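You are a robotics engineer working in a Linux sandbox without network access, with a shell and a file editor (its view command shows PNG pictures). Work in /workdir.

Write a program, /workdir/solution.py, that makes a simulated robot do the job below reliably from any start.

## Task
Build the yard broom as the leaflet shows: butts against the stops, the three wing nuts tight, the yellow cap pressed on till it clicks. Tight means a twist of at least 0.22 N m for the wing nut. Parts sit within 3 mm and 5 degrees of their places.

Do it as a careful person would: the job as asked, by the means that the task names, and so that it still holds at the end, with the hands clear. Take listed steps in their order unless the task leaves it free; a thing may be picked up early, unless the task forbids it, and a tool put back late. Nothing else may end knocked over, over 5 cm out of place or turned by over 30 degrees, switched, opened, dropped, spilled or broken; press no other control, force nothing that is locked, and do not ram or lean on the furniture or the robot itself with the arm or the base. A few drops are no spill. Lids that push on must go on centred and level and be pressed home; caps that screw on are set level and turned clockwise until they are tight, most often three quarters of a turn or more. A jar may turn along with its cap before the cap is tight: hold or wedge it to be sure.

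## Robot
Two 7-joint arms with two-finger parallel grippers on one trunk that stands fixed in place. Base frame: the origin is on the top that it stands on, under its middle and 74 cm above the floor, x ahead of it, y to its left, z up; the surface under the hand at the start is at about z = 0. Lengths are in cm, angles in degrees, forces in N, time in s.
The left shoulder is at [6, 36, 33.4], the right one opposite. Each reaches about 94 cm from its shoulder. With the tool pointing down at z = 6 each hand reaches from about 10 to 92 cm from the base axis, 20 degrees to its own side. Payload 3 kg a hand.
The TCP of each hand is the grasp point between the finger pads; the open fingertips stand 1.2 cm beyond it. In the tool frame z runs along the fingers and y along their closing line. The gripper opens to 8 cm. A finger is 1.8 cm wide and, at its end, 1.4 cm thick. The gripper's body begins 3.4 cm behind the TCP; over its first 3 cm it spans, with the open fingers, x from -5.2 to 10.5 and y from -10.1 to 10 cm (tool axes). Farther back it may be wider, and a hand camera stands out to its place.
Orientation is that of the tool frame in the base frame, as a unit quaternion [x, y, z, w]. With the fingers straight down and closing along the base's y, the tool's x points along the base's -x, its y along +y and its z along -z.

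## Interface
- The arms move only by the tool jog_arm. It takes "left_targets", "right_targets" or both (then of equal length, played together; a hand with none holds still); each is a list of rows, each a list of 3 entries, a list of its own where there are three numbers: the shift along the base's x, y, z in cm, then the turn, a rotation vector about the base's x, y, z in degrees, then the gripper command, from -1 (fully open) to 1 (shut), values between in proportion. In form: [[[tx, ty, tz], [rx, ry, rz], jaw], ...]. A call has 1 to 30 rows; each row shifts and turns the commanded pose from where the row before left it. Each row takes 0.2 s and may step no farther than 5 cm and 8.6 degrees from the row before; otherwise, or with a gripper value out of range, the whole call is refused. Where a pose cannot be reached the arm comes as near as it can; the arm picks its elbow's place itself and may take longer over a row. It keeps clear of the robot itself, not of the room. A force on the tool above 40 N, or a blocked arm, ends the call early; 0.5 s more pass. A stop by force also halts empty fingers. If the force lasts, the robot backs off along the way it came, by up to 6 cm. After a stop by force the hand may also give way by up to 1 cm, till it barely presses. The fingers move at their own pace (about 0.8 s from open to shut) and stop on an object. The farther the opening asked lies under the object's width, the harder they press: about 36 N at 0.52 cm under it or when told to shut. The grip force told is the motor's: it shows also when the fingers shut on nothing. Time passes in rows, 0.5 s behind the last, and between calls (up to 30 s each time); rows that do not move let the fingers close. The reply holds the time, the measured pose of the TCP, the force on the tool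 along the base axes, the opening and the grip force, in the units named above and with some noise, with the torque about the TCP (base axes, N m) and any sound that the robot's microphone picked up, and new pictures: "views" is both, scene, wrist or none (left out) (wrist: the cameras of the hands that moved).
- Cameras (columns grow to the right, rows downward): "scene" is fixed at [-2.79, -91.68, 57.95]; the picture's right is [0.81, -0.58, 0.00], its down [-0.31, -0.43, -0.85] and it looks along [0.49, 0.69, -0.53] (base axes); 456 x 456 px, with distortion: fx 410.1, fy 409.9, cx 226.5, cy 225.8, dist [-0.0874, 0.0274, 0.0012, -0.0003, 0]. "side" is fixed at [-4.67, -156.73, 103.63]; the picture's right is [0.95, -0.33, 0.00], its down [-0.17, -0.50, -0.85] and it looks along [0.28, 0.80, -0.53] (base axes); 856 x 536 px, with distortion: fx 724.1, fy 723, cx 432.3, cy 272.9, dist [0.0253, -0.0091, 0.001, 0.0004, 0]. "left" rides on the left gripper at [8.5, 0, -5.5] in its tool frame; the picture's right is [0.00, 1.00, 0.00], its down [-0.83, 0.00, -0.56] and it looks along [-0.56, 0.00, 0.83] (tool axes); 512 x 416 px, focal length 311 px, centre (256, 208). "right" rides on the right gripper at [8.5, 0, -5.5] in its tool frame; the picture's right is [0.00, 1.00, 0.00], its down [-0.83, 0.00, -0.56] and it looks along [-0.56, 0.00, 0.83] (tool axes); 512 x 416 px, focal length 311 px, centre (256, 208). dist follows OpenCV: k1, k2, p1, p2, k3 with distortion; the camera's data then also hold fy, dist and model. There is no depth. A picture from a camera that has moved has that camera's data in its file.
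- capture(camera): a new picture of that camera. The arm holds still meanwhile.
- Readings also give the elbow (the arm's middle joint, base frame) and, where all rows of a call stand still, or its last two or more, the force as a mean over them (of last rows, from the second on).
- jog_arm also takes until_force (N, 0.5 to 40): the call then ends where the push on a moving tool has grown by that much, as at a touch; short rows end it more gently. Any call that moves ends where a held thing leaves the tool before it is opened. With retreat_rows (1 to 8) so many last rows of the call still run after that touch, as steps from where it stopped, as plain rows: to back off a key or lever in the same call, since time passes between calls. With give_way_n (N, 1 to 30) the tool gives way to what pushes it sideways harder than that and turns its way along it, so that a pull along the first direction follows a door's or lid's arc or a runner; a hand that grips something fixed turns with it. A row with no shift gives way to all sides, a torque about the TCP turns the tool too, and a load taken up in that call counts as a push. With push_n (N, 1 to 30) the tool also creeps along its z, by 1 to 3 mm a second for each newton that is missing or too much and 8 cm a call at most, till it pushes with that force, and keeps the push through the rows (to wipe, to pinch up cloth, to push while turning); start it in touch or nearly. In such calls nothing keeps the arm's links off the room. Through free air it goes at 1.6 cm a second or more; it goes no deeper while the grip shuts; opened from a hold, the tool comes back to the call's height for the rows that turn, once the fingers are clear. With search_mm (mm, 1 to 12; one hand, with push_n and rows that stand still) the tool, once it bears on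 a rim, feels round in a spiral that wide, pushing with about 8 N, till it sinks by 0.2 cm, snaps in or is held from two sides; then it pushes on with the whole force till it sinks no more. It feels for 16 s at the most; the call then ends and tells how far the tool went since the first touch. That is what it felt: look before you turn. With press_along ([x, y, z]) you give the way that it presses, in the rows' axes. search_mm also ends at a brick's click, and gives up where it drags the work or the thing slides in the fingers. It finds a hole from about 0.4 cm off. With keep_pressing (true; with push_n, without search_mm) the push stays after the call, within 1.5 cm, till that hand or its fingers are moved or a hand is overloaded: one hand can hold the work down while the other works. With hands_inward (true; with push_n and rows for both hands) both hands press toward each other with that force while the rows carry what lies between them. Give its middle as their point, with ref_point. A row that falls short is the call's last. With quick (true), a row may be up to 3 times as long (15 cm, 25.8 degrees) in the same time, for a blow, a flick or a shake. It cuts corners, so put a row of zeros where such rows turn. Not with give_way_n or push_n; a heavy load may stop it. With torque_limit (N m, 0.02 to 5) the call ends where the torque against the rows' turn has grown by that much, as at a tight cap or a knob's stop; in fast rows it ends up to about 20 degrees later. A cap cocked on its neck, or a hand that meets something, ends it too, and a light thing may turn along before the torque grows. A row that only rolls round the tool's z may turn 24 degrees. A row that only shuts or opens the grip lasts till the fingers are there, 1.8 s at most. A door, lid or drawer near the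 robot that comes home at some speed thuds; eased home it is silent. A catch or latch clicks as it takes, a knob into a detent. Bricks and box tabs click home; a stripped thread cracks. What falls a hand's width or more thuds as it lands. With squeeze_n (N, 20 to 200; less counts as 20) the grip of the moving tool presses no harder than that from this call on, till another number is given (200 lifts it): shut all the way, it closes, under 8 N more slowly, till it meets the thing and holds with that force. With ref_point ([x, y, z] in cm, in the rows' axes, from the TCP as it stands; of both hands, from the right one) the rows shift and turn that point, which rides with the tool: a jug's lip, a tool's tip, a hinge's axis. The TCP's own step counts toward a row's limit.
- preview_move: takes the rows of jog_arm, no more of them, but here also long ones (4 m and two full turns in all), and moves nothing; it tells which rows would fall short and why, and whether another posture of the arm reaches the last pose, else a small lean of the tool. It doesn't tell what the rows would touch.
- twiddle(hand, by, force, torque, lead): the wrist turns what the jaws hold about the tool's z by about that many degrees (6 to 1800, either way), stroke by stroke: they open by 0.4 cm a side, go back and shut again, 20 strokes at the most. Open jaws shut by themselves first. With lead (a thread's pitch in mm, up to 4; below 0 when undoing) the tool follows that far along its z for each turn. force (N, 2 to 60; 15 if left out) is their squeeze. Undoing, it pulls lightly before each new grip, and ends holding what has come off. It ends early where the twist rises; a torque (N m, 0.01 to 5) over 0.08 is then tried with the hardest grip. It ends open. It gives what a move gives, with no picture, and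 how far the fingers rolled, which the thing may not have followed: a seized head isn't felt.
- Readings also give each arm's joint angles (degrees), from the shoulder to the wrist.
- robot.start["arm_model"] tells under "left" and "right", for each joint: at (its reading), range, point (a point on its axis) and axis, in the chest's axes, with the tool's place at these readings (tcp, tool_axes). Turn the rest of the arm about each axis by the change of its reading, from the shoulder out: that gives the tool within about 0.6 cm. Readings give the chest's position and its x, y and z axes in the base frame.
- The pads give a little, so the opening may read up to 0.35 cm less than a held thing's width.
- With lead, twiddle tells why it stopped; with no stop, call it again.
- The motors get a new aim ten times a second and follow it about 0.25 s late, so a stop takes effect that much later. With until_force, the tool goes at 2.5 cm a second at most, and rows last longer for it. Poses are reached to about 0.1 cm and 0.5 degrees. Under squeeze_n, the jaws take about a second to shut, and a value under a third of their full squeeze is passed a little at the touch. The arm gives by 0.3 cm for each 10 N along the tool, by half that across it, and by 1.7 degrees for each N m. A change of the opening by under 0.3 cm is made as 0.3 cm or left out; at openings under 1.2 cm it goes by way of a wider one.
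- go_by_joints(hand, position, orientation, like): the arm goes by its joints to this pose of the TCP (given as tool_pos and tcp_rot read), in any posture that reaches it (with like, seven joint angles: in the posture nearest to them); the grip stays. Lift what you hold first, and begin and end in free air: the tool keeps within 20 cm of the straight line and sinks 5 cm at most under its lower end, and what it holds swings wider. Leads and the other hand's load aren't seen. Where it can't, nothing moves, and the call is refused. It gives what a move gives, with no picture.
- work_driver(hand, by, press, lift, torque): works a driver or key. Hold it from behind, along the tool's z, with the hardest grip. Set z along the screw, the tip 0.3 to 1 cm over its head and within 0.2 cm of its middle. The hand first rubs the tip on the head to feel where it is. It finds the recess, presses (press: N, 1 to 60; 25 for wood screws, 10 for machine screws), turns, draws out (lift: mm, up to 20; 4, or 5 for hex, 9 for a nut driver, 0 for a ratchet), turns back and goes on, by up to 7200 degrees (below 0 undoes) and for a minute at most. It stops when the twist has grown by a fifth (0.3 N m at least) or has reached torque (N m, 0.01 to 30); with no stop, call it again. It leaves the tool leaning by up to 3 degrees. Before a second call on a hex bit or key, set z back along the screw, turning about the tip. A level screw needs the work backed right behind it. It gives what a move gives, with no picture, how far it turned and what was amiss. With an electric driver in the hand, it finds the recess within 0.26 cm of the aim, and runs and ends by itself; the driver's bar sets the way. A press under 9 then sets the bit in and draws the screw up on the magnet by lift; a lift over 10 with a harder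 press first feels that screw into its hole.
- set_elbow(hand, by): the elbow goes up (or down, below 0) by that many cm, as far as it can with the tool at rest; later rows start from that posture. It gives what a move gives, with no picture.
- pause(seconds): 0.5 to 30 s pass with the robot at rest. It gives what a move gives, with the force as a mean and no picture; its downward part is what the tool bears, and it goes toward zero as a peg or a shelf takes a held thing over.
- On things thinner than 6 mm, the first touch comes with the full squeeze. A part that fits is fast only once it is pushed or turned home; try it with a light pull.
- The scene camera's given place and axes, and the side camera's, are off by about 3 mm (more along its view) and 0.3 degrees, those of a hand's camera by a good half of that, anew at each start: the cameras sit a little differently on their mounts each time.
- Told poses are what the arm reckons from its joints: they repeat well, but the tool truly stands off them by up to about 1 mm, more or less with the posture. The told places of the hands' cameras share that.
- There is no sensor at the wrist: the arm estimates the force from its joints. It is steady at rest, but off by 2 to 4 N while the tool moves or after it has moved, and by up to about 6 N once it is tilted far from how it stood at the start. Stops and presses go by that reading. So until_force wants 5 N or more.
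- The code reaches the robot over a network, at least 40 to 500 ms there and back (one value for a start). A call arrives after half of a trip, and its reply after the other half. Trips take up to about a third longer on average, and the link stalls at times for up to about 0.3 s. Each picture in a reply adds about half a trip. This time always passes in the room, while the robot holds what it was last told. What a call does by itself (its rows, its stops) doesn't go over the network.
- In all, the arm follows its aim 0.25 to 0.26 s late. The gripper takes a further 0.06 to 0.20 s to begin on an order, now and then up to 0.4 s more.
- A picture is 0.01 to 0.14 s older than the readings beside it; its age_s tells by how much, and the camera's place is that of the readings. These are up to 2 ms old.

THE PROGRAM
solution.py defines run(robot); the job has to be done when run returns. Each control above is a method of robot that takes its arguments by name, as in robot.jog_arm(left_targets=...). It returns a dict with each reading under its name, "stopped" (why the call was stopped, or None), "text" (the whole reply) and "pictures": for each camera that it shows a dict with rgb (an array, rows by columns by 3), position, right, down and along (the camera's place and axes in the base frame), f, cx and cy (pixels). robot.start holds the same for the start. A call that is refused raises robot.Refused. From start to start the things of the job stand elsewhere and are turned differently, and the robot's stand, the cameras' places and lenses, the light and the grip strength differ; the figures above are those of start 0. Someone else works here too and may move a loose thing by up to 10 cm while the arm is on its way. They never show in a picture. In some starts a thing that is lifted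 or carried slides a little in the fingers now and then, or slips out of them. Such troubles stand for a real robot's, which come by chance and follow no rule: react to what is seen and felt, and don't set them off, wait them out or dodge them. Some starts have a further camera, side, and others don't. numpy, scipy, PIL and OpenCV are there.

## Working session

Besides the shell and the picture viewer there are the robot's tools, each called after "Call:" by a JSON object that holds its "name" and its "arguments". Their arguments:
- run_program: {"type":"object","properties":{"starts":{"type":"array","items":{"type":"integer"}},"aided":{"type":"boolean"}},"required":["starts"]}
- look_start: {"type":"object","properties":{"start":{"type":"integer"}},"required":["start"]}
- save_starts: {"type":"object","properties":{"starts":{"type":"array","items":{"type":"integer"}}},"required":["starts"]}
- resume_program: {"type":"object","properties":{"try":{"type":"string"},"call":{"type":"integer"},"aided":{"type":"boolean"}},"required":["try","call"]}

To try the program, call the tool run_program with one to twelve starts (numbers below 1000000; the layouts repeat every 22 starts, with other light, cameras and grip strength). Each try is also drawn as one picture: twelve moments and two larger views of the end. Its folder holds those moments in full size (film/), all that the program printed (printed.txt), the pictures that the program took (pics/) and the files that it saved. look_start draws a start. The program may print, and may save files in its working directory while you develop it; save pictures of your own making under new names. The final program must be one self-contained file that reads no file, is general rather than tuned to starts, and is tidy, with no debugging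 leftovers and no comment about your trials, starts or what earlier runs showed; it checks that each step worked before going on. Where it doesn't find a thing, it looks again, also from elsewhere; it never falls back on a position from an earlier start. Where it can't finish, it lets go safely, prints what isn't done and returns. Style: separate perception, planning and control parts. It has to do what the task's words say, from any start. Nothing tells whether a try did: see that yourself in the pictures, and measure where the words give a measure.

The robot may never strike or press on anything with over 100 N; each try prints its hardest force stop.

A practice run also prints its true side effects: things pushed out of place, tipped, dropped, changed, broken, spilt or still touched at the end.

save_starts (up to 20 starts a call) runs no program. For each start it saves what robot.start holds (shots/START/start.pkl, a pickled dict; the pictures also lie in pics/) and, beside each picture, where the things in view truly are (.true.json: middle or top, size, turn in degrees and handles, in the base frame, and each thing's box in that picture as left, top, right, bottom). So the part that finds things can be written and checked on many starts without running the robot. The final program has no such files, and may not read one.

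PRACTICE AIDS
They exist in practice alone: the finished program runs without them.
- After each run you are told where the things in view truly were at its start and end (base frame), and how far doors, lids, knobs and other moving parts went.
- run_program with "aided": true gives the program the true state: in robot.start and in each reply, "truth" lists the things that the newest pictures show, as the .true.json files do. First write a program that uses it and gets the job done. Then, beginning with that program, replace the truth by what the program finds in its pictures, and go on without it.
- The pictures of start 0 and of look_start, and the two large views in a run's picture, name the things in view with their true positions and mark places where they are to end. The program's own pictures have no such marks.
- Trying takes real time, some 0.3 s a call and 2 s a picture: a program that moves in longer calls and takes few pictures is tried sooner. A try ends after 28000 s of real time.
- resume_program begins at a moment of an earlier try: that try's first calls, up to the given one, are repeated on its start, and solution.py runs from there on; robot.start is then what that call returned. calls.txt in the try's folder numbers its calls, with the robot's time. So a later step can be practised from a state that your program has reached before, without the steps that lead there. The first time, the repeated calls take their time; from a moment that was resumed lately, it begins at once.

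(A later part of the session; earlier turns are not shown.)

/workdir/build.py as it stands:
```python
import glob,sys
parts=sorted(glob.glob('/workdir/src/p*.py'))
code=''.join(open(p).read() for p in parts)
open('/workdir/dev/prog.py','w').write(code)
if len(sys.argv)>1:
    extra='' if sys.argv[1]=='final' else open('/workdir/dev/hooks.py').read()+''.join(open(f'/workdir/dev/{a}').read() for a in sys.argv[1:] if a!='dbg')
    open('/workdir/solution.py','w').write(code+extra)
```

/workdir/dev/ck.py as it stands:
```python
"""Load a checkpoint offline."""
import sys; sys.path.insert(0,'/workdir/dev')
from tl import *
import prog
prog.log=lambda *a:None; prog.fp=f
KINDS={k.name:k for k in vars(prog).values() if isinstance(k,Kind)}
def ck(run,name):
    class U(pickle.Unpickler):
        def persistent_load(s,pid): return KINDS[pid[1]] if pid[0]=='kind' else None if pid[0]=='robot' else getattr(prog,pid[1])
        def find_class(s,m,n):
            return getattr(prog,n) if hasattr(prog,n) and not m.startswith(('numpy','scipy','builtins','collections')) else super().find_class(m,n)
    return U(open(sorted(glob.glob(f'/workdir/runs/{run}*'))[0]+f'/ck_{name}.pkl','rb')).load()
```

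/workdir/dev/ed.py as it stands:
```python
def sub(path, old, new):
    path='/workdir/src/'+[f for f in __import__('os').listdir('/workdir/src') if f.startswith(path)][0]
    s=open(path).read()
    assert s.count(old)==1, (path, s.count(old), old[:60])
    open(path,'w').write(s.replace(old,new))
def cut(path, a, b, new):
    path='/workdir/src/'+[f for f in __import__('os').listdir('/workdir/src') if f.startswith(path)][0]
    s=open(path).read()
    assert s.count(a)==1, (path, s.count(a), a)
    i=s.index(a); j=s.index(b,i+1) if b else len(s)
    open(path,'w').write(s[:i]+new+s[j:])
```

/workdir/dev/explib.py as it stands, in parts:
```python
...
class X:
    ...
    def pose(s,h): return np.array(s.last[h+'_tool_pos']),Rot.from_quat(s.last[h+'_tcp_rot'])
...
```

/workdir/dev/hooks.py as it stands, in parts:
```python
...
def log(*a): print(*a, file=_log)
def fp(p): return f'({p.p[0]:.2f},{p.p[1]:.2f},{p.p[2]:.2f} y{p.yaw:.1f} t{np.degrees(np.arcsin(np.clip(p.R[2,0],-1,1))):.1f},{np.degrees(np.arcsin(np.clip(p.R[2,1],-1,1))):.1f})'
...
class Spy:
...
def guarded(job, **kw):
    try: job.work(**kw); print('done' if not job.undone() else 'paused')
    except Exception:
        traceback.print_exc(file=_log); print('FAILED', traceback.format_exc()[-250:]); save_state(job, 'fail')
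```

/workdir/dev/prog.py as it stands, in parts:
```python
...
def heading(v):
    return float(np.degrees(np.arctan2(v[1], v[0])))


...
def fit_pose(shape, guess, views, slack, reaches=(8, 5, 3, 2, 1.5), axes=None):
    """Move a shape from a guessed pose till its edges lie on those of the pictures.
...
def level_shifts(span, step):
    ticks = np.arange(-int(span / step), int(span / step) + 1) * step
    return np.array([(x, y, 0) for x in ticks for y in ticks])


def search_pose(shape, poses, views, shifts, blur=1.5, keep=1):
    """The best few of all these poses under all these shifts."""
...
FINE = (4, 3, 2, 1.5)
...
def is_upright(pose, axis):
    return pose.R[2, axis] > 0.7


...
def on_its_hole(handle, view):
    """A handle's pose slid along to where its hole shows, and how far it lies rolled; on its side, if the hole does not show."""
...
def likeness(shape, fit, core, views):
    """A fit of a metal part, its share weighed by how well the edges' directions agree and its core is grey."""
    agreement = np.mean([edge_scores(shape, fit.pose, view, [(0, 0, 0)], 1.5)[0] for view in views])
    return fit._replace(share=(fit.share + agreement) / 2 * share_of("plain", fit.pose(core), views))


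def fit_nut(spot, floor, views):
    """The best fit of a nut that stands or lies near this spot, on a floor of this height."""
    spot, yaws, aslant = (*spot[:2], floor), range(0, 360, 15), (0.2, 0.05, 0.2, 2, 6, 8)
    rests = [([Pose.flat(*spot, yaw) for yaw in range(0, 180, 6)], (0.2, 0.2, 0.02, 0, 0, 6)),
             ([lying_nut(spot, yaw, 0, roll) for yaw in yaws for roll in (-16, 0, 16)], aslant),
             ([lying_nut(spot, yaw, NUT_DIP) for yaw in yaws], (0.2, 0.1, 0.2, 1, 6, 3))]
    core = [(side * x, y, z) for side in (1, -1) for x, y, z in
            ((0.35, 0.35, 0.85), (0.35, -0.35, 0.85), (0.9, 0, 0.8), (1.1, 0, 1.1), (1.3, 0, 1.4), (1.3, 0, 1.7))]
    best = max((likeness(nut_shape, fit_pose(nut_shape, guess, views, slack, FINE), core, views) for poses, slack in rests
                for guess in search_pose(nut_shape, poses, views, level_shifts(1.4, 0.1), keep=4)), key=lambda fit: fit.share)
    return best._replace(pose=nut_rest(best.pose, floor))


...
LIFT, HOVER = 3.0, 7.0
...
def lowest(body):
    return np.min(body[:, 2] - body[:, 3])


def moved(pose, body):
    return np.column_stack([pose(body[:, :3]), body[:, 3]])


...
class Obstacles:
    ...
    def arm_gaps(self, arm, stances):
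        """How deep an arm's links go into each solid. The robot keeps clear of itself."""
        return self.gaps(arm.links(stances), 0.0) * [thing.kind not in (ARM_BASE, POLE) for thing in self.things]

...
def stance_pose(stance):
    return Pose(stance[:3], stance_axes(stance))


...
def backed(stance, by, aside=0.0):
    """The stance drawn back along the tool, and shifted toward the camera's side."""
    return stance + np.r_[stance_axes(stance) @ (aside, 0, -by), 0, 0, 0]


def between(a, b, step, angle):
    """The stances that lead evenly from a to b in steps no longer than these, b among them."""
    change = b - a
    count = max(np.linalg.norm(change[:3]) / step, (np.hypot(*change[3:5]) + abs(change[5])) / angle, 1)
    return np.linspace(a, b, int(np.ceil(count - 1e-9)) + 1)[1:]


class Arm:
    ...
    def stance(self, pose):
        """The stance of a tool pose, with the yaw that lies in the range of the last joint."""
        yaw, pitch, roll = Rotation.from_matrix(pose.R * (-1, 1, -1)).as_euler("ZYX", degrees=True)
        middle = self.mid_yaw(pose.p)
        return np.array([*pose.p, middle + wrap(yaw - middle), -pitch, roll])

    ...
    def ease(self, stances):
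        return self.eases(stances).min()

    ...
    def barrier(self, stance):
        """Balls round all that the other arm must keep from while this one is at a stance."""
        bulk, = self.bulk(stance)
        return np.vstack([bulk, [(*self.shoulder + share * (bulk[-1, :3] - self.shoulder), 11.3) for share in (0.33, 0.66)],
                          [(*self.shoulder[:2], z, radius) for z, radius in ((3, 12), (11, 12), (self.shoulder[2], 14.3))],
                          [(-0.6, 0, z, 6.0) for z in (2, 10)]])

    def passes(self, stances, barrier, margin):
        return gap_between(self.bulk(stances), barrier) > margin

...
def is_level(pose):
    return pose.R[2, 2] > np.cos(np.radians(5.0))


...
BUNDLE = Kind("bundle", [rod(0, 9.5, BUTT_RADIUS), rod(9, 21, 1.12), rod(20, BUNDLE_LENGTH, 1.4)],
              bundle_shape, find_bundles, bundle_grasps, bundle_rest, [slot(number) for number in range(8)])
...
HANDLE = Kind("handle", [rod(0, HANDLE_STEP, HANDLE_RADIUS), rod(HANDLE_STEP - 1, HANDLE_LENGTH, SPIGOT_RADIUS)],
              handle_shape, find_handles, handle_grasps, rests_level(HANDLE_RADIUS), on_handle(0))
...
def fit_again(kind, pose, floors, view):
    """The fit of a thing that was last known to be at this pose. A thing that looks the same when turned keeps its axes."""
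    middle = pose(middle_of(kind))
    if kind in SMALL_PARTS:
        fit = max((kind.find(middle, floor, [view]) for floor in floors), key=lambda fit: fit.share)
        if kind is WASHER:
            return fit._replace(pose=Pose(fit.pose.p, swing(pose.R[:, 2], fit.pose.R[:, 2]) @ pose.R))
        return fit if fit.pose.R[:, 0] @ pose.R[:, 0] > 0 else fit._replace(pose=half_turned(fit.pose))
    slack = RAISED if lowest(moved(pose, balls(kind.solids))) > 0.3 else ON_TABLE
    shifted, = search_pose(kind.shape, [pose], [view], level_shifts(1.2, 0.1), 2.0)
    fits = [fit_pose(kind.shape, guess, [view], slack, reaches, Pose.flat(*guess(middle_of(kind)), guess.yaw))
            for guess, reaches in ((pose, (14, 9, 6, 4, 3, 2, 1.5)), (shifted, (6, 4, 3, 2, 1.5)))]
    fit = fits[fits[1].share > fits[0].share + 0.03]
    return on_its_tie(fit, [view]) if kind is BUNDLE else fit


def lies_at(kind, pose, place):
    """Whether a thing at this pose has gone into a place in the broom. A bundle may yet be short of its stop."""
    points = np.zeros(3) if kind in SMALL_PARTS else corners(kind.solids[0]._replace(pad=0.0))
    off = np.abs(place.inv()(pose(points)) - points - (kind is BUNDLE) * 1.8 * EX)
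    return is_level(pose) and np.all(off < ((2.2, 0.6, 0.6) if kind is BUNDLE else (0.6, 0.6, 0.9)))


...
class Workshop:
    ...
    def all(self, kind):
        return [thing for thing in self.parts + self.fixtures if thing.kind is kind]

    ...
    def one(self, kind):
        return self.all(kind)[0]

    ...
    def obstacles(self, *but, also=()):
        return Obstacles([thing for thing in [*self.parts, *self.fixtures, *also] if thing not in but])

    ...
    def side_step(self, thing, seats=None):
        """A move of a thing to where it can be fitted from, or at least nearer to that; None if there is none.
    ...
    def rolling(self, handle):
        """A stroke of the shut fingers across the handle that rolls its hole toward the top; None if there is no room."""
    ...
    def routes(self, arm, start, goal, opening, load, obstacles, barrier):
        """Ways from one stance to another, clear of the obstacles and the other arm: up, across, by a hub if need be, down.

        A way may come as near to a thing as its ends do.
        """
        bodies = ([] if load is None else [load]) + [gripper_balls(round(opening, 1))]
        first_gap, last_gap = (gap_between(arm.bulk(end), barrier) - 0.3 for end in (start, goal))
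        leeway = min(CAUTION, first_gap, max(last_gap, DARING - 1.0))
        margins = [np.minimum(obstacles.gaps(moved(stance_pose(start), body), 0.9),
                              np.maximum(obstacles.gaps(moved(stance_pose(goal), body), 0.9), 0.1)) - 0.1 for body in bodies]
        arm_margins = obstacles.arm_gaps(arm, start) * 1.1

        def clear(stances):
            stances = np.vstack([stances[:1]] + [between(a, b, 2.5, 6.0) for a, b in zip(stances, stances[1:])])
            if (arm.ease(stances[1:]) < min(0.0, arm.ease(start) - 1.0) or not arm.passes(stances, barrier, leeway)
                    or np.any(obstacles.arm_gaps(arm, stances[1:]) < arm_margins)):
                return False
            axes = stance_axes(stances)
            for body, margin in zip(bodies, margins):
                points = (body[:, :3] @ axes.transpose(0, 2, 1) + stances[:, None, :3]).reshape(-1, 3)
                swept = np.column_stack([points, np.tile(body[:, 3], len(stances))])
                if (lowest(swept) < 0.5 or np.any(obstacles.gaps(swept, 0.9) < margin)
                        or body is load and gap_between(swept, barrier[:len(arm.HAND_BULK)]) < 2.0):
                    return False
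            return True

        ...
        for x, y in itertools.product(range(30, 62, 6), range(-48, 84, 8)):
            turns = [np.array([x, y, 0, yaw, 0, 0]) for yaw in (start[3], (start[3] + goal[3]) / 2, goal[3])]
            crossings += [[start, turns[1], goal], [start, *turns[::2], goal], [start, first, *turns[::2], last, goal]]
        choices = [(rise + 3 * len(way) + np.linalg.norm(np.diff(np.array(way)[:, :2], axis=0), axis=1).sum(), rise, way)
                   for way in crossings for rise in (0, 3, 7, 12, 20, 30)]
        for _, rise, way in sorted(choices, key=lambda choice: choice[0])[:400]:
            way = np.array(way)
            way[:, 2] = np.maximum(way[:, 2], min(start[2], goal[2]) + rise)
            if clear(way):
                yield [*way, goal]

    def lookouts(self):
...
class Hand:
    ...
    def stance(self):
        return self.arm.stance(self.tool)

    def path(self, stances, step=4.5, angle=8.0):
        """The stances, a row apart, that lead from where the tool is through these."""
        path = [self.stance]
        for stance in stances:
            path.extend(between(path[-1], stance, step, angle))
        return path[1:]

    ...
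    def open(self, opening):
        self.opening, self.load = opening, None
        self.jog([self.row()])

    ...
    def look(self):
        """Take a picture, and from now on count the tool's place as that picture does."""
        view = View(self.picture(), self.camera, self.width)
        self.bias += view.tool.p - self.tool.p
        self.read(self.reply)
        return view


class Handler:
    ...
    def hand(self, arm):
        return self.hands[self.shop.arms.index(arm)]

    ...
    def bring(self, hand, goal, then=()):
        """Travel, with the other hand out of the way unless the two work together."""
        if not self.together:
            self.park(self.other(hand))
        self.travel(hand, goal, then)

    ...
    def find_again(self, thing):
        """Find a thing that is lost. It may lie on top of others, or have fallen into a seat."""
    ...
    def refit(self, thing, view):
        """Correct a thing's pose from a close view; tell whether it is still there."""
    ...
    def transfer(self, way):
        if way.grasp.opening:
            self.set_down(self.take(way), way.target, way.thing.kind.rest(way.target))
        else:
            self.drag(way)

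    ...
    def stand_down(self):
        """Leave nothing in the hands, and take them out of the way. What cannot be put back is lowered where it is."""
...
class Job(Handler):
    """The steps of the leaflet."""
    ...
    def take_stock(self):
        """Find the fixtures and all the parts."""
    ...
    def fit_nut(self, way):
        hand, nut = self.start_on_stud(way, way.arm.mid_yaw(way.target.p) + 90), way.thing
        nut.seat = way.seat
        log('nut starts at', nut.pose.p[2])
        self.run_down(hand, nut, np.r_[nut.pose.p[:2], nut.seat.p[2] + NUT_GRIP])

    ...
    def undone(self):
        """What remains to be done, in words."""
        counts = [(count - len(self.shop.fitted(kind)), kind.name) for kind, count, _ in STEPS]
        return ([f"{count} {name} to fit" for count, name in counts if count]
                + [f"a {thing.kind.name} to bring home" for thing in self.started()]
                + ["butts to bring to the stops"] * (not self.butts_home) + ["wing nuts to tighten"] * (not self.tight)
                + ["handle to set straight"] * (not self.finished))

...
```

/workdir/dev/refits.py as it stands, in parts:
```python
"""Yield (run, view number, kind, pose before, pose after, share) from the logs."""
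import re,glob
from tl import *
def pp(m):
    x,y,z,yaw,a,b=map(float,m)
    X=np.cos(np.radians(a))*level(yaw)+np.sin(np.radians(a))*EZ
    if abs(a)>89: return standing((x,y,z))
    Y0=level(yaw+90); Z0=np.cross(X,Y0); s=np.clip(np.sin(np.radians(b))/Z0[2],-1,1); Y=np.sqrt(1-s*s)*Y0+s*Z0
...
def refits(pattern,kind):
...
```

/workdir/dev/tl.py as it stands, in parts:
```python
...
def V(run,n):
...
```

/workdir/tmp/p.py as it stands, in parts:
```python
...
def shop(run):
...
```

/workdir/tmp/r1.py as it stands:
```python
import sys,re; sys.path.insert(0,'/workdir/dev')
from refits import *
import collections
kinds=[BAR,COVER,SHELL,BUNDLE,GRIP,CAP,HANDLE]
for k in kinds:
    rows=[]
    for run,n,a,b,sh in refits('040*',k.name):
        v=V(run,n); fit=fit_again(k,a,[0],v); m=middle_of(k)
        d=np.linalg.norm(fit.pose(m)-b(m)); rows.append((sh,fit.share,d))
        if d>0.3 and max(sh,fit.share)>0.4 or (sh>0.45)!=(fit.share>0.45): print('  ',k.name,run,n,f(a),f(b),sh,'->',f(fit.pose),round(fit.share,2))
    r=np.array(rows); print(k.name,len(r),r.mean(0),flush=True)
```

```bash
cd /workdir; python3 - <<'EOF'
import sys; sys.path.insert(0,'/workdir/dev')
from ed import *
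sub('p40','''    shifted, = search_pose(kind.shape, [pose], [view], level_shifts(1.2, 0.1), 2.0)
''','''    shifts = np.outer(np.arange(-1.2, 1.21, 0.1), pose.R[:, 1]) if kind in (BUNDLE, HANDLE) else level_shifts(1.2, 0.1)
    shifted, = search_pose(kind.shape, [pose], [view], shifts, 2.0)
''')
EOF
python3 build.py; sed -i 's/^kinds=.*/kinds=[BUNDLE,HANDLE]/' tmp/r1.py; python3 tmp/r1.py 2>&1 | cut -c1-230; cat > tmp/r2.py <<'EOF'
import sys,re; sys.path.insert(0,'/workdir/dev')
from refits import *
def pose_of(run,n):
    pass
ims=[]; import collections; cnt=collections.Counter(); k=0
for fl in sorted(glob.glob('/workdir/runs/040*/log.txt')):
    run=fl.split('/')[-2]; n=None
    for l in open(fl):
        if "'views': 'wrist'" in l: n=int(l.split()[0][1:])
        m=re.match(rf'refit wing nut {P} -> {P} (\S+)',l)
        if m:
            k+=1
            if k%2!=int(sys.argv[1]): continue
            g=m.groups(); a=np.array(g[:3],float); b=np.array(g[6:9],float); v=V(run,n)
            floors={0.0} if a[2]<0.75 else {0.0,0.8}
            t=time.time(); fit=max((fit_nut(b,fl_,[v]) for fl_ in floors),key=lambda x:x.share)
            kind='up' if is_upright(fit.pose,2) else 'dip' if fit.pose.R[2,2]<-.25 else 'flat'
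            cnt[kind]+=1
            if kind!='up' or fit.share<0.6: print(run,n,b,g[12],'->',kind,fit.pose.p,round(heading(fit.pose.R[:,2])),round(fit.share,2),round(time.time()-t,1),flush=True)
print(cnt)
EOF
(python3 tmp/r2.py 0 > tmp/o0.txt &  python3 tmp/r2.py 1 > tmp/o1.txt; wait); cat tmp/o0.txt tmp/o1.txt | sort | cut -c1-150
```

```text
   bundle 040_start34 311 (20.85,-27.65,0.90 y-95.4 t1.0,0.0) (20.39,-27.83,0.90 y-93.9 t1.0,0.0) 0.45 -> (21.30,-25.93,0.90 y-95.6 t1.0,0.0) 0.91
   bundle 040_start36 605 (32.23,17.76,1.59 y-102.6 t5.6,0.1) (33.25,17.16,1.58 y-105.0 t5.5,0.1) 0.45 -> (31.76,17.01,1.54 y-104.2 t5.5,0.1) 0.55
   bundle 040_start37 198 (58.73,32.42,0.90 y159.2 t1.0,0.0) (59.25,32.26,0.90 y159.4 t1.0,0.0) 0.7 -> (59.70,32.09,0.88 y159.4 t1.0,0.0) 0.74
   bundle 040_start41 216 (40.75,4.43,0.89 y-89.4 t1.0,0.0) (40.82,4.01,0.89 y-89.3 t1.0,0.0) 0.65 -> (40.81,4.31,0.89 y-89.3 t1.0,0.0) 0.7
   bundle 040_start45 102 (40.77,66.02,0.90 y-14.8 t1.0,0.0) (41.12,65.94,0.90 y-15.0 t1.0,0.0) 0.65 -> (40.78,66.02,0.90 y-15.0 t1.0,0.0) 0.73
bundle 190 [0.735 0.743 0.049]
   handle 040_start34 692 (53.54,-56.08,1.20 y95.0 t0.0,0.0) (53.70,-55.83,1.20 y97.6 t0.0,0.0) 0.26 -> (52.49,-56.17,1.20 y95.0 t0.0,0.0) 0.52
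   handle 040_start35 347 (41.87,16.33,1.65 y89.8 t0.0,0.0) (41.93,16.57,1.29 y90.4 t0.1,0.0) 0.56 -> (41.92,15.73,1.30 y90.4 t0.0,-0.0) 0.6
   handle 040_start37 541 (33.12,10.29,1.65 y73.8 t0.0,0.0) (33.15,10.30,1.37 y74.1 t-0.6,0.0) 0.64 -> (32.84,9.42,1.20 y73.9 t0.1,-0.0) 0.63
   handle 040_start37 900 (33.29,10.45,1.65 y73.0 t0.0,0.0) (34.50,10.45,1.63 y74.9 t0.0,0.0) 0.19 -> (33.47,10.57,1.63 y70.0 t-0.4,-0.0) 0.81
   handle 040_start40 459 (38.85,16.28,1.65 y89.6 t0.0,0.0) (38.91,16.55,1.38 y89.6 t-0.8,0.0) 0.57 -> (38.91,14.94,1.66 y89.4 t-0.4,-0.0) 0.64
   handle 040_start42 339 (39.99,26.39,1.65 y94.1 t0.0,0.0) (39.94,26.57,1.71 y93.8 t-0.2,0.1) 0.66 -> (40.03,25.34,1.83 y93.8 t-0.6,-0.0) 0.69
   handle 040_start44 550 (34.09,-2.32,1.65 y-81.7 t0.0,0.0) (34.08,-2.56,1.35 y-81.4 t-0.8,0.0) 0.71 -> (33.91,-1.38,1.39 y-81.3 t-0.1,0.0) 0.66
   handle 040_start45 393 (39.90,26.38,1.65 y93.9 t0.0,0.0) (39.91,26.56,1.36 y94.2 t-0.5,0.0) 0.67 -> (39.98,25.54,1.35 y94.2 t-0.0,0.0) 0.7
handle 72 [0.742 0.761 0.132]
040_start35 438 [50.16 24.55  0.73] 0.73 -> flat [50.163 24.548  0.7  ] 78 0.74 1.9
040_start35 453 [63.11 45.75  0.68] 0.81 -> flat [63.106 45.755  0.7  ] 3 0.82 1.8
040_start35 458 [63.09 45.77  0.71] 0.74 -> flat [63.098 45.768  0.7  ] 2 0.74 1.9
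040_start35 468 [63.14 45.76  0.7 ] 0.73 -> flat [63.142 45.768  0.7  ] 2 0.75 1.5
040_start35 570 [56.53 17.05  0.69] 0.66 -> flat [56.542 17.052  0.7  ] -83 0.65 1.8
040_start35 581 [59.62  6.58  0.7 ] 0.09 -> flat [59.769  6.625  0.7  ] 45 0.08 1.7
040_start35 697 [52.8  32.06  1.51] 0.69 -> flat [52.801 32.059  1.5  ] 26 0.69 3.0
040_start35 718 [52.98 31.65  1.5 ] 0.74 -> flat [52.976 31.66   1.5  ] 26 0.74 3.0
040_start35 730 [52.99 31.66  1.5 ] 0.72 -> flat [52.992 31.656  1.5  ] 26 0.72 2.8
040_start36 104 [50.55 10.36  0.7 ] 0.7 -> flat [50.551 10.357  0.7  ] 41 0.68 1.9
040_start36 116 [17.67  5.11  0.71] 0.74 -> flat [17.67   5.109  0.7  ] 69 0.75 1.7
040_start37 808 [43.3  27.77  0.7 ] 0.69 -> flat [43.313 27.778  0.7  ] 49 0.68 1.7
040_start38 491 [62.13 45.52  0.71] 0.82 -> flat [62.135 45.457  0.7  ] 178 0.83 1.0
040_start38 501 [62.14 45.52  0.71] 0.86 -> flat [62.142 45.518  0.7  ] 179 0.86 1.3
040_start38 511 [62.12 45.48  0.7 ] 0.87 -> flat [62.13 45.44  0.7 ] 178 0.84 1.0
040_start38 595 [50.52 38.16  1.5 ] 0.79 -> flat [50.516 38.16   1.5  ] 19 0.78 2.7
040_start38 603 [50.5  38.18  1.5 ] 0.83 -> flat [50.502 38.18   1.5  ] 18 0.83 2.0
040_start38 670 [61.92 30.42  0.7 ] 0.62 -> flat [61.9   30.418  0.7  ] -164 0.61 1.6
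040_start38 678 [61.94 30.43  0.7 ] 0.63 -> flat [61.979 30.373  0.7  ] -165 0.63 1.1
040_start38 686 [61.96 30.43  0.7 ] 0.61 -> flat [61.966 30.412  0.7  ] -164 0.65 1.6
040_start38 700 [57.11 16.4   0.7 ] 0.7 -> flat [57.112 16.397  0.7  ] -27 0.7 1.8
040_start38 705 [57.05 16.28  0.7 ] 0.69 -> flat [57.046 16.277  0.7  ] -21 0.69 1.4
040_start38 716 [57.07 16.25  0.7 ] 0.68 -> flat [57.076 16.257  0.7  ] -22 0.68 1.6
040_start40 636 [61.63 46.86  0.7 ] 0.63 -> dip [61.687 46.938  1.049] -132 0.65 1.8
040_start40 644 [61.65 46.85  0.71] 0.62 -> dip [61.707 46.975  1.049] -132 0.65 1.5
040_start40 657 [60.84 46.49  0.71] 0.64 -> flat [60.841 46.49   0.7  ] -147 0.64 1.8
040_start40 664 [60.78 46.46  0.7 ] 0.76 -> flat [60.775 46.461  0.7  ] -148 0.77 1.3
040_start40 676 [60.78 46.46  0.7 ] 0.83 -> flat [60.779 46.459  0.7  ] -148 0.83 1.5
040_start40 689 [52.49 64.26  0.  ] 0.6 -> up [52.491 64.259  0.   ] 0 0.6 1.3
040_start40 692 [52.51 64.2   0.  ] 0.6 -> up [52.515 64.197  0.   ] 0 0.59 1.6
040_start40 751 [58.05 35.69  0.7 ] 0.61 -> dip [58.026 35.794  1.049] -77 0.62 1.5
040_start40 759 [58.08 35.66  0.7 ] 0.61 -> flat [58.087 35.666  0.7  ] -78 0.61 1.8
040_start40 767 [58.05 35.65  0.72] 0.61 -> flat [58.052 35.655  0.7  ] -76 0.6 1.6
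040_start40 775 [58.04 35.59  0.71] 0.75 -> flat [58.042 35.59   0.7  ] -77 0.75 1.7
040_start40 783 [58.06 35.62  0.7 ] 0.73 -> flat [58.06  35.618  0.7  ] -77 0.73 1.6
040_start40 817 [56.88 26.71  0.  ] 0.42 -> dip [56.888 26.906  1.049] -94 0.61 1.1
040_start40 831 [56.9  26.74  0.  ] 0.44 -> dip [57.001 26.901  1.049] -97 0.64 1.6
040_start40 845 [56.9  26.77 -0.  ] 0.44 -> dip [56.935 26.937  1.049] -95 0.67 1.2
040_start40 859 [56.93 26.7  -0.  ] 0.44 -> dip [56.974 26.888  1.049] -97 0.66 3.2
040_start41 108 [46.81 18.9   0.7 ] 0.72 -> flat [46.822 19.059  0.7  ] -7 0.73 1.6
040_start41 121 [55.42  8.68  0.7 ] 0.75 -> flat [55.425  8.674  0.7  ] -50 0.76 1.6
040_start42 423 [61.48 50.67  0.72] 0.63 -> flat [61.475 50.663  0.7  ] -149 0.63 1.6
040_start42 432 [61.47 50.68  0.71] 0.68 -> flat [61.45  50.685  0.7  ] -148 0.66 1.6
040_start42 440 [61.53 50.61  0.73] 0.64 -> flat [61.54  50.608  0.7  ] -152 0.64 1.7
040_start42 448 [61.47 50.68  0.71] 0.67 -> flat [61.473 50.673  0.7  ] -150 0.66 1.7
040_start42 456 [61.48 50.69  0.74] 0.66 -> flat [61.51  50.676  0.7  ] -150 0.66 1.6
040_start42 464 [61.5  50.65  0.7 ] 0.64 -> flat [61.505 50.645  0.7  ] -150 0.64 1.7
040_start42 472 [61.51 50.67  0.7 ] 0.68 -> flat [61.506 50.673  0.7  ] -150 0.67 1.6
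040_start42 485 [62.49  1.32  0.7 ] 0.63 -> flat [62.421  1.247  0.7  ] 119 0.63 1.7
040_start42 489 [62.46  1.34  0.72] 0.73 -> flat [62.466  1.334  0.7  ] 120 0.73 1.9
040_start42 609 [49.15 38.61  0.81] 0.58 -> up [49.154 38.611  0.8  ] 0 0.58 2.9
040_start42 674 [61.99 35.47  0.7 ] 0.71 -> flat [61.992 35.472  0.7  ] 179 0.71 1.5
040_start42 685 [62.02 35.47  0.7 ] 0.86 -> flat [62.022 35.473  0.7  ] 179 0.86 1.4
040_start43 102 [60.01 18.06 -0.  ] 0.56 -> up [59.979 18.028  0.   ] 0 0.59 1.7
040_start43 125 [39.57 37.36  0.7 ] 0.78 -> flat [39.568 37.358  0.7  ] -59 0.79 1.4
040_start43 83 [47.5  24.65  0.  ] 0.55 -> up [47.497 24.651  0.   ] 0 0.56 3.3
040_start43 91 [47.51 24.55 -0.  ] 0.5 -> up [47.512 24.547  0.   ] 0 0.5 1.6
040_start44 70 [45.88 17.04  0.7 ] 0.83 -> flat [45.868 16.952  0.7  ] 172 0.85 1.4
040_start44 810 [46.16 -5.3   0.61] 0.83 -> flat [46.139 -5.166  0.7  ] -169 0.83 1.7
040_start44 827 [ 43.43 -11.26   0.7 ] 0.75 -> flat [ 43.415 -11.265   0.7  ] -61 0.75 1.1
040_start44 843 [ 43.46 -11.13   0.71] 0.83 -> flat [ 43.462 -11.133   0.7  ] -59 0.83 1.2
040_start44 853 [ 43.45 -11.15   0.7 ] 0.81 -> flat [ 43.452 -11.149   0.7  ] -59 0.83 1.0
040_start45 487 [60.5 53.7  0.7] 0.83 -> flat [60.505 53.696  0.7  ] 92 0.84 1.4
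040_start45 511 [22.14  7.69  0.  ] 0.51 -> up [22.132  7.687  0.   ] 0 0.51 1.3
040_start45 648 [59.67 22.49  0.7 ] 0.74 -> flat [59.671 22.498  0.7  ] 30 0.74 1.2
040_start45 659 [57.46 19.36  0.71] 0.73 -> flat [57.459 19.363  0.7  ] 46 0.73 1.9
040_start45 665 [57.46 19.42  0.7 ] 0.8 -> flat [57.464 19.413  0.7  ] 46 0.81 1.1
040_start45 675 [57.45 19.41  0.7 ] 0.85 -> flat [57.447 19.405  0.7  ] 45 0.85 1.8
Counter({'flat': 26, 'up': 22, 'dip': 4})
Counter({'flat': 28, 'up': 20, 'dip': 3})
```

```bash
cd /workdir; python3 - <<'EOF'
import sys; sys.path.insert(0,'/workdir/dev')
from ed import *
sub('p30','''    best = max((likeness(nut_shape, fit_pose(nut_shape, guess, views, slack, FINE), core, views) for poses, slack in rests
                for guess in search_pose(nut_shape, poses, views, level_shifts(1.4, 0.1), keep=4)), key=lambda fit: fit.share)
''','''    fits = [likeness(nut_shape, fit_pose(nut_shape, guess, views, slack, FINE), core, views) for poses, slack in rests
            for guess in search_pose(nut_shape, poses, views, level_shifts(1.4, 0.1), keep=4)]
    best = max(fits, key=lambda fit: fit.share - 0.06 * (fit.pose.R[2, 2] < -0.25))
''')
sub('p40','''    return is_level(pose) and np.all(off < ((2.2, 0.6, 0.6) if kind is BUNDLE else (0.6, 0.6, 0.9)))''',
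'''    return is_level(pose) and np.all(off < {BUNDLE.name: (2.2, 0.6, 0.6), HANDLE.name: (2.0, 1.0, 0.9)}.get(kind.name, (0.6, 0.6, 0.9)))''')
EOF
python3 build.py; grep -n "TROUBLE the right hand has no clear way" -B14 runs/040_start42/log.txt | tail -16 | cut -c1-200; cat > tmp/t1.py <<'EOF'
from ck import *
job=ck('040_start42','fail'); shop=job.shop
for t in shop.parts: t.roll=0
h=job.hands[1]; o=job.hands[0]
print(h.stance,h.arm.ease(h.stance),h.opening,h.load, o.stance)
t=time.time()
for r in itertools.islice(shop.routes(h.arm,h.stance,h.arm.parking,h.opening,None,shop.obstacles(),o.arm.barrier(o.stance)),3): print(np.array(r))
print(time.time()-t)
EOF
cd tmp; PYTHONPATH=/workdir/dev python3 t1.py
```

```text
1596-  #1060 1957.2 R3 [18.08 -0.59  3.45] [ 90.4 -45.    0.2] F[ 0.  -1.4 -1.1] Mz0.04 w2.74 e1   {'stops so far': '1, the hardest at 40 N'}
1597-  #1061 1959.4 R7 [18.08 -0.62  2.06] [ 90.3 -44.8   0.2] F[ 1.4 -1.9 -2.2] Mz-0.03 w2.74 e1 {'until_force': 6.0}  {'stops so far': '1, the hardest at 40 N'}
1598-  #1062 1960.8 R1 [18.07 -0.63  2.06] [ 90.3 -44.8   0.2] F[ 1.4 -1.9 -2.1] Mz-0.03 w4.23 e1   {'stops so far': '1, the hardest at 40 N'}
1599-  #1063 1962.4 R4 [18.08  4.39  7.02] [ 90.3 -44.8   0.2] F[ 1.  -2.7 -1. ] Mz0.01 w4.23 e0   {'stops so far': '1, the hardest at 40 N'}
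1600-  #1064 1963.5 R1 [18.09  4.37  7.01] [ 90.3 -44.8   0.2] F[ 0.9 -2.6 -0.8] Mz0.02 w4.23 e0 {'views': 'wrist'}  {'stops so far': '1, the hardest at 40 N'}
1601-refit cap (18.00,-2.13,1.40 y90.0 t0.0,0.0) -> (18.03,-2.24,1.40 y88.8 t0.0,0.0) 0.93 0.86
1602-NEXT cap left IN [  18.06   -0.94    1.55 -271.22   -0.      0.  ] [39.71 54.66  1.8  91.39 -0.    0.  ] (39.74,53.36,1.65 y91.4 t0.0,0.0)
1603-  #1065 preview ['right'] ['row 1, 2 (row 1: the arm would meet the other arm; short by 13.6 cm and 0.0 degrees; another posture of the arm reaches the last pose)']
1604-  #1066 preview ['right'] ['row 1, 2 (row 1: the arm would meet the other arm; short by 13.6 cm and 0.0 degrees; another posture of the arm reaches the last pose)']
1605-  #1067 preview ['right'] ['row 1, 2 (row 1: the arm would meet the other arm; short by 23.6 cm and 0.0 degrees; another posture of the arm reaches the last pose)']
1606-  #1068 preview ['right'] ['row 1, 2 (row 1: the arm would meet the other arm; short by 23.6 cm and 0.0 degrees; another posture of the arm reaches the last pose)']
1607-  #1069 preview ['right'] ['row 1, 2 (row 1: the arm would meet the other arm; short by 23.6 cm and 0.0 degrees; another posture of the arm reaches the last pose)']
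1608-  #1070 preview ['right'] ['row 1, 2 (row 1: the arm would meet the other arm; short by 23.6 cm and 0.0 degrees; another posture of the arm reaches the last pose)']
1609-  #1071 preview ['right'] ['row 1, 2 (row 1: the arm would meet the other arm; short by 23.6 cm and 0.0 degrees; another posture of the arm reaches the last pose)']
1610:TROUBLE the right hand has no clear wayTraceback (most recent call last):
  File "/workdir/tmp/t1.py", line 1, in <module>
    from ck import *
  File "/workdir/dev/ck.py", line 3, in <module>
    from tl import *
  File "/workdir/dev/tl.py", line 2, in <module>
    from prog import *
  File "/workdir/dev/prog.py", line 12, in <module>
    import cv2
ModuleNotFoundError: No module named 'cv2'
```

```bash
cd /workdir; sed -i '1s/.*/import sys; sys.path.insert(0,"\/workdir\/dev")\nfrom ck import */' tmp/t1.py; python3 tmp/t1.py; sed -n 1610,1640p runs/040_start42/log.txt | grep -v "^  File\|^    " | cut -c1-220
```

```text
[ 18.022   5.605  11.256  90.255 -44.791   0.192] 4.344332046539941 8.0 None [26.593 60.456 41.948 49.95   0.201  0.159]
[[ 18.022   5.605  23.256  90.255 -44.791   0.192]
 [ 30.      0.     23.256  20.127   0.      0.   ]
 [ 26.569 -60.513  42.    -50.      0.      0.   ]
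 [ 26.569 -60.513  42.    -50.      0.      0.   ]]
[[ 18.022   5.605  31.256  90.255 -44.791   0.192]
 [ 30.     -8.     31.256  20.127   0.      0.   ]
 [ 26.569 -60.513  42.    -50.      0.      0.   ]
 [ 26.569 -60.513  42.    -50.      0.      0.   ]]
[[ 18.022   5.605  23.256  90.255 -44.791   0.192]
 [ 30.      8.     23.256  20.127   0.      0.   ]
 [ 26.569 -60.513  42.    -50.      0.      0.   ]
 [ 26.569 -60.513  42.    -50.      0.      0.   ]]
1.003211498260498
TROUBLE the right hand has no clear way
Traceback (most recent call last):
<run_path>.NoWay: the right hand has no clear way
  #1072 1967.8 L1 [26.61 60.65 41.97] [50.   0.2  0.2] F[-0.6  0.  -0.9] Mz-0.05 w4.17 e8   {'stops so far': '1, the hardest at 40 N'}
  #1073 1969.0 L1 [26.61 60.65 41.97] [50.   0.2  0.2] F[-0.3  0.2 -0.7] Mz-0.03 w5.36 e8   {'stops so far': '1, the hardest at 40 N'}
  #1074 1970.0 R1 [18.1   4.37  7.01] [ 90.3 -44.8   0.2] F[ 1.  -2.6 -0.9] Mz0.01 w4.23 e0   {'stops so far': '1, the hardest at 40 N'}
```

```bash
cd /workdir; python3 - <<'EOF'
import sys; sys.path.insert(0,'/workdir/dev')
from ed import *
sub('p40','''            stances = np.vstack([stances[:1]] + [between(a, b, 2.5, 6.0) for a, b in zip(stances, stances[1:])])
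            if (arm.ease(stances[1:]) < min(0.0, arm.ease(start) - 1.0) or not arm.passes(stances, barrier, leeway)
                    or np.any(obstacles.arm_gaps(arm, stances[1:]) < arm_margins)):
                return False
''','''            stances = np.vstack([between(a, b, 2.5, 6.0) for a, b in zip([start, *stances], stances)])
            if (arm.ease(stances) < min(0.0, arm.ease(start) - 1.0) or not arm.passes(stances, barrier, leeway)
                    or np.any(obstacles.arm_gaps(arm, stances) < arm_margins)):
                return False
''')
sub('p40','''            for body, margin in zip(bodies, margins):''','''            for body, margin, floor in zip(bodies, margins, floors):''')
sub('p40','''lowest(swept) < 0.5 or''','''lowest(swept) < floor or''')
sub('p40','''        arm_margins = obstacles.arm_gaps(arm, start) * 1.1
''','''        floors = [min(lowest(moved(stance_pose(start), body)) - 0.1, 0.5) for body in bodies]
        arm_margins = obstacles.arm_gaps(arm, start) * 1.1
''')
sub('p40','''            if clear(way):
                yield [*way, goal]
''','''            righted = [[first, way[0] * (1, 1, 1, 1, 0, 0), *way[1:]]] * int(abs(start[4]) > 25)
            for way in itertools.islice(filter(clear, [*righted, way]), 1):
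                yield [*way, goal]
''')
sub('p40','''        A way may come as near to a thing as its ends do.''','''        A way may come as near to a thing as its ends do. A tool that leans far is righted first, if there is room.''')
EOF
python3 build.py;  python3 tmp/t1.py; cat tmp/p2.py
```

```text
[ 18.022   5.605  11.256  90.255 -44.791   0.192] 4.344332046539941 8.0 None [26.593 60.456 41.948 49.95   0.201  0.159]
[[ 18.022   5.605  11.256  90.255  -0.      0.   ]
 [ 18.022   5.605  23.256  90.255  -0.      0.   ]
 [ 30.      0.     23.256  20.127   0.      0.   ]
 [ 26.569 -60.513  42.    -50.      0.      0.   ]
 [ 26.569 -60.513  42.    -50.      0.      0.   ]]
[[ 18.022   5.605  11.256  90.255  -0.      0.   ]
 [ 18.022   5.605  31.256  90.255  -0.      0.   ]
 [ 30.     -8.     31.256  20.127   0.      0.   ]
 [ 26.569 -60.513  42.    -50.      0.      0.   ]
 [ 26.569 -60.513  42.    -50.      0.      0.   ]]
[[ 18.022   5.605  11.256  90.255  -0.      0.   ]
 [ 18.022   5.605  23.256  90.255  -0.      0.   ]
 [ 30.      8.     23.256  20.127   0.      0.   ]
 [ 26.569 -60.513  42.    -50.      0.      0.   ]
 [ 26.569 -60.513  42.    -50.      0.      0.   ]]
1.9816522598266602
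import sys; sys.path.insert(0,'/workdir/dev')
from tl import *
buf=[]
def log(*a):
    if a[0]=='   ': buf.append(a[1][:4]+a[2][0].upper()+('' if isinstance(a[3],str) else '>%.0f,%.0f'%tuple(a[3])))
    else:
        t=' '.join(b for b in buf if '>' in b or VERB>400); print('  ',*a,'|',t[-VERB:],flush=True); buf.clear()
prog.log=log; prog.fp=lambda p:f'({p.p[0]:.0f},{p.p[1]:.0f},{p.yaw:.0f})'
import os
VERB=int(os.environ.get('VERB',150))
KINDS={k.name:k for k in vars(prog).values() if isinstance(k,Kind)}
S0=pickle.load(open('/workdir/shots/0/start.pkl','rb'))
EXTRA={12:[lying_nut((60.5,10,.7),40),Pose.flat(50.3,-3,.8,0)],15:[Pose((43.31,27.72,.7),lying_nut((0,0,0),139.7-90).R)]}
def shop(s,run=None):
    d=run or sorted(glob.glob(f'/workdir/runs/02[234]_start{s}/shop.pkl'))[-1]
    parts,fx=pickle.load(open(d,'rb'))
    w=Workshop([Arm(h,S0['arm_model'][h],S0['chest position']) for h in('left','right')])
    w.parts=[Thing(KINDS[n],Pose(p,R)) for n,p,R in parts]; w.fixtures=[Thing(KINDS[n],Pose(p,R)) for n,p,R in fx]
    wall=w.all(WALL)[-1].pose.p[1]
    for arm,other in zip(w.arms,w.arms[::-1]):
        arm.wall=wall; arm.parking=w.parking_stance(arm); w.barriers[other]=arm.barrier(arm.parking)
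    if not run:
        if s==18: w.parts=[t for t in w.parts if not(t.kind is NUT and t.pose.p[0]<25)]+[Thing(NUT,Pose((61.46,47.02,.7),lying_nut((0,0,0),-44.5+90).R))]
        if s==13: [t for t in w.all(NUT) if abs(t.pose.p[1]-24.6)<.5][0].pose.p[2]=1.5
        w.parts+=[Thing(NUT,p) for p in EXTRA.get(s,[])]
    return w
def plan(s):
    w=shop(s); t=time.time(); print('start',s,'tray',prog.fp(w.one(TRAY).pose))
    try: w.choose_site()
    except Trouble as e: print('  FAIL',e,round(time.time()-t)); return
    print('  ->',prog.fp(w.site),round(time.time()-t),flush=True)
if __name__=='__main__':
    for s in sys.argv[1:]: plan(int(s))
```

```bash
cd /workdir; python3 - <<'EOF'
import sys; sys.path.insert(0,'/workdir/dev')
from ed import *
sub('p40','''            for way in itertools.islice(filter(clear, [*righted, way]), 1):
                yield [*way, goal]
''','''            yield from ([*stances, goal] for stances in filter(clear, [way, *righted]))
''')
sub('p40','A tool that leans far is righted first, if there is room.','A tool that leans far may be righted before it rises.')
EOF
cat > dev/full.py <<'EOF'
_run = run
MOST_TROUBLES = 6
def run(robot):
    job, t0 = Job(Spy(robot)), time.time()
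    guarded(job, until=lambda: time.time() - t0 > 60 * 125)
    try: job.stand_down()
    except Exception: traceback.print_exc(file=_log); print('STAND DOWN FAILED')
    if job.undone(): print(job.undone())
    log('END', job.undone(), 'cpu', round(time.process_time()), 'wall min', round((time.time() - t0) / 60))
EOF
cat > dev/roll.py <<'EOF'
def run(robot):
    job = Job(Spy(robot)); shop = job.shop
    try:
        job.take_stock(); handle = shop.one(HANDLE)
        def measure():
            for _ in range(4):
                picks = shop.picks(handle, handle.pose, exact=True)
                if picks: break
                job.transfer(shop.side_step(handle))
            arm, grasp = picks[0]; hand = job.hand(arm); hand.opening = grasp.opening
            goal = arm.stance(handle.pose @ grasp.tool)
            job.bring(hand, backed(goal, HOVER, grasp.peek)); view = hand.look()
            if not job.refit(handle, view): job.find_again(handle); return measure()
            handle.pose, handle.roll = on_its_hole(handle.pose, view); print('roll', round(handle.roll, 1), fp(handle.pose))
        measure()
        for forced in (-50, -40, None, None, None, None):
            if forced: handle.roll = forced
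            if abs(handle.roll) < 8: break
            way = shop.rolling(handle)
            if not way:
                r = handle.roll; job.transfer(shop.side_step(handle)); handle.roll = r; way = shop.rolling(handle); print('moved')
            job.transfer(way); measure()
    except Exception: traceback.print_exc(file=_log); print('FAILED', traceback.format_exc()[-250:])
EOF
python3 build.py roll.py
```

```text
(no output)
```

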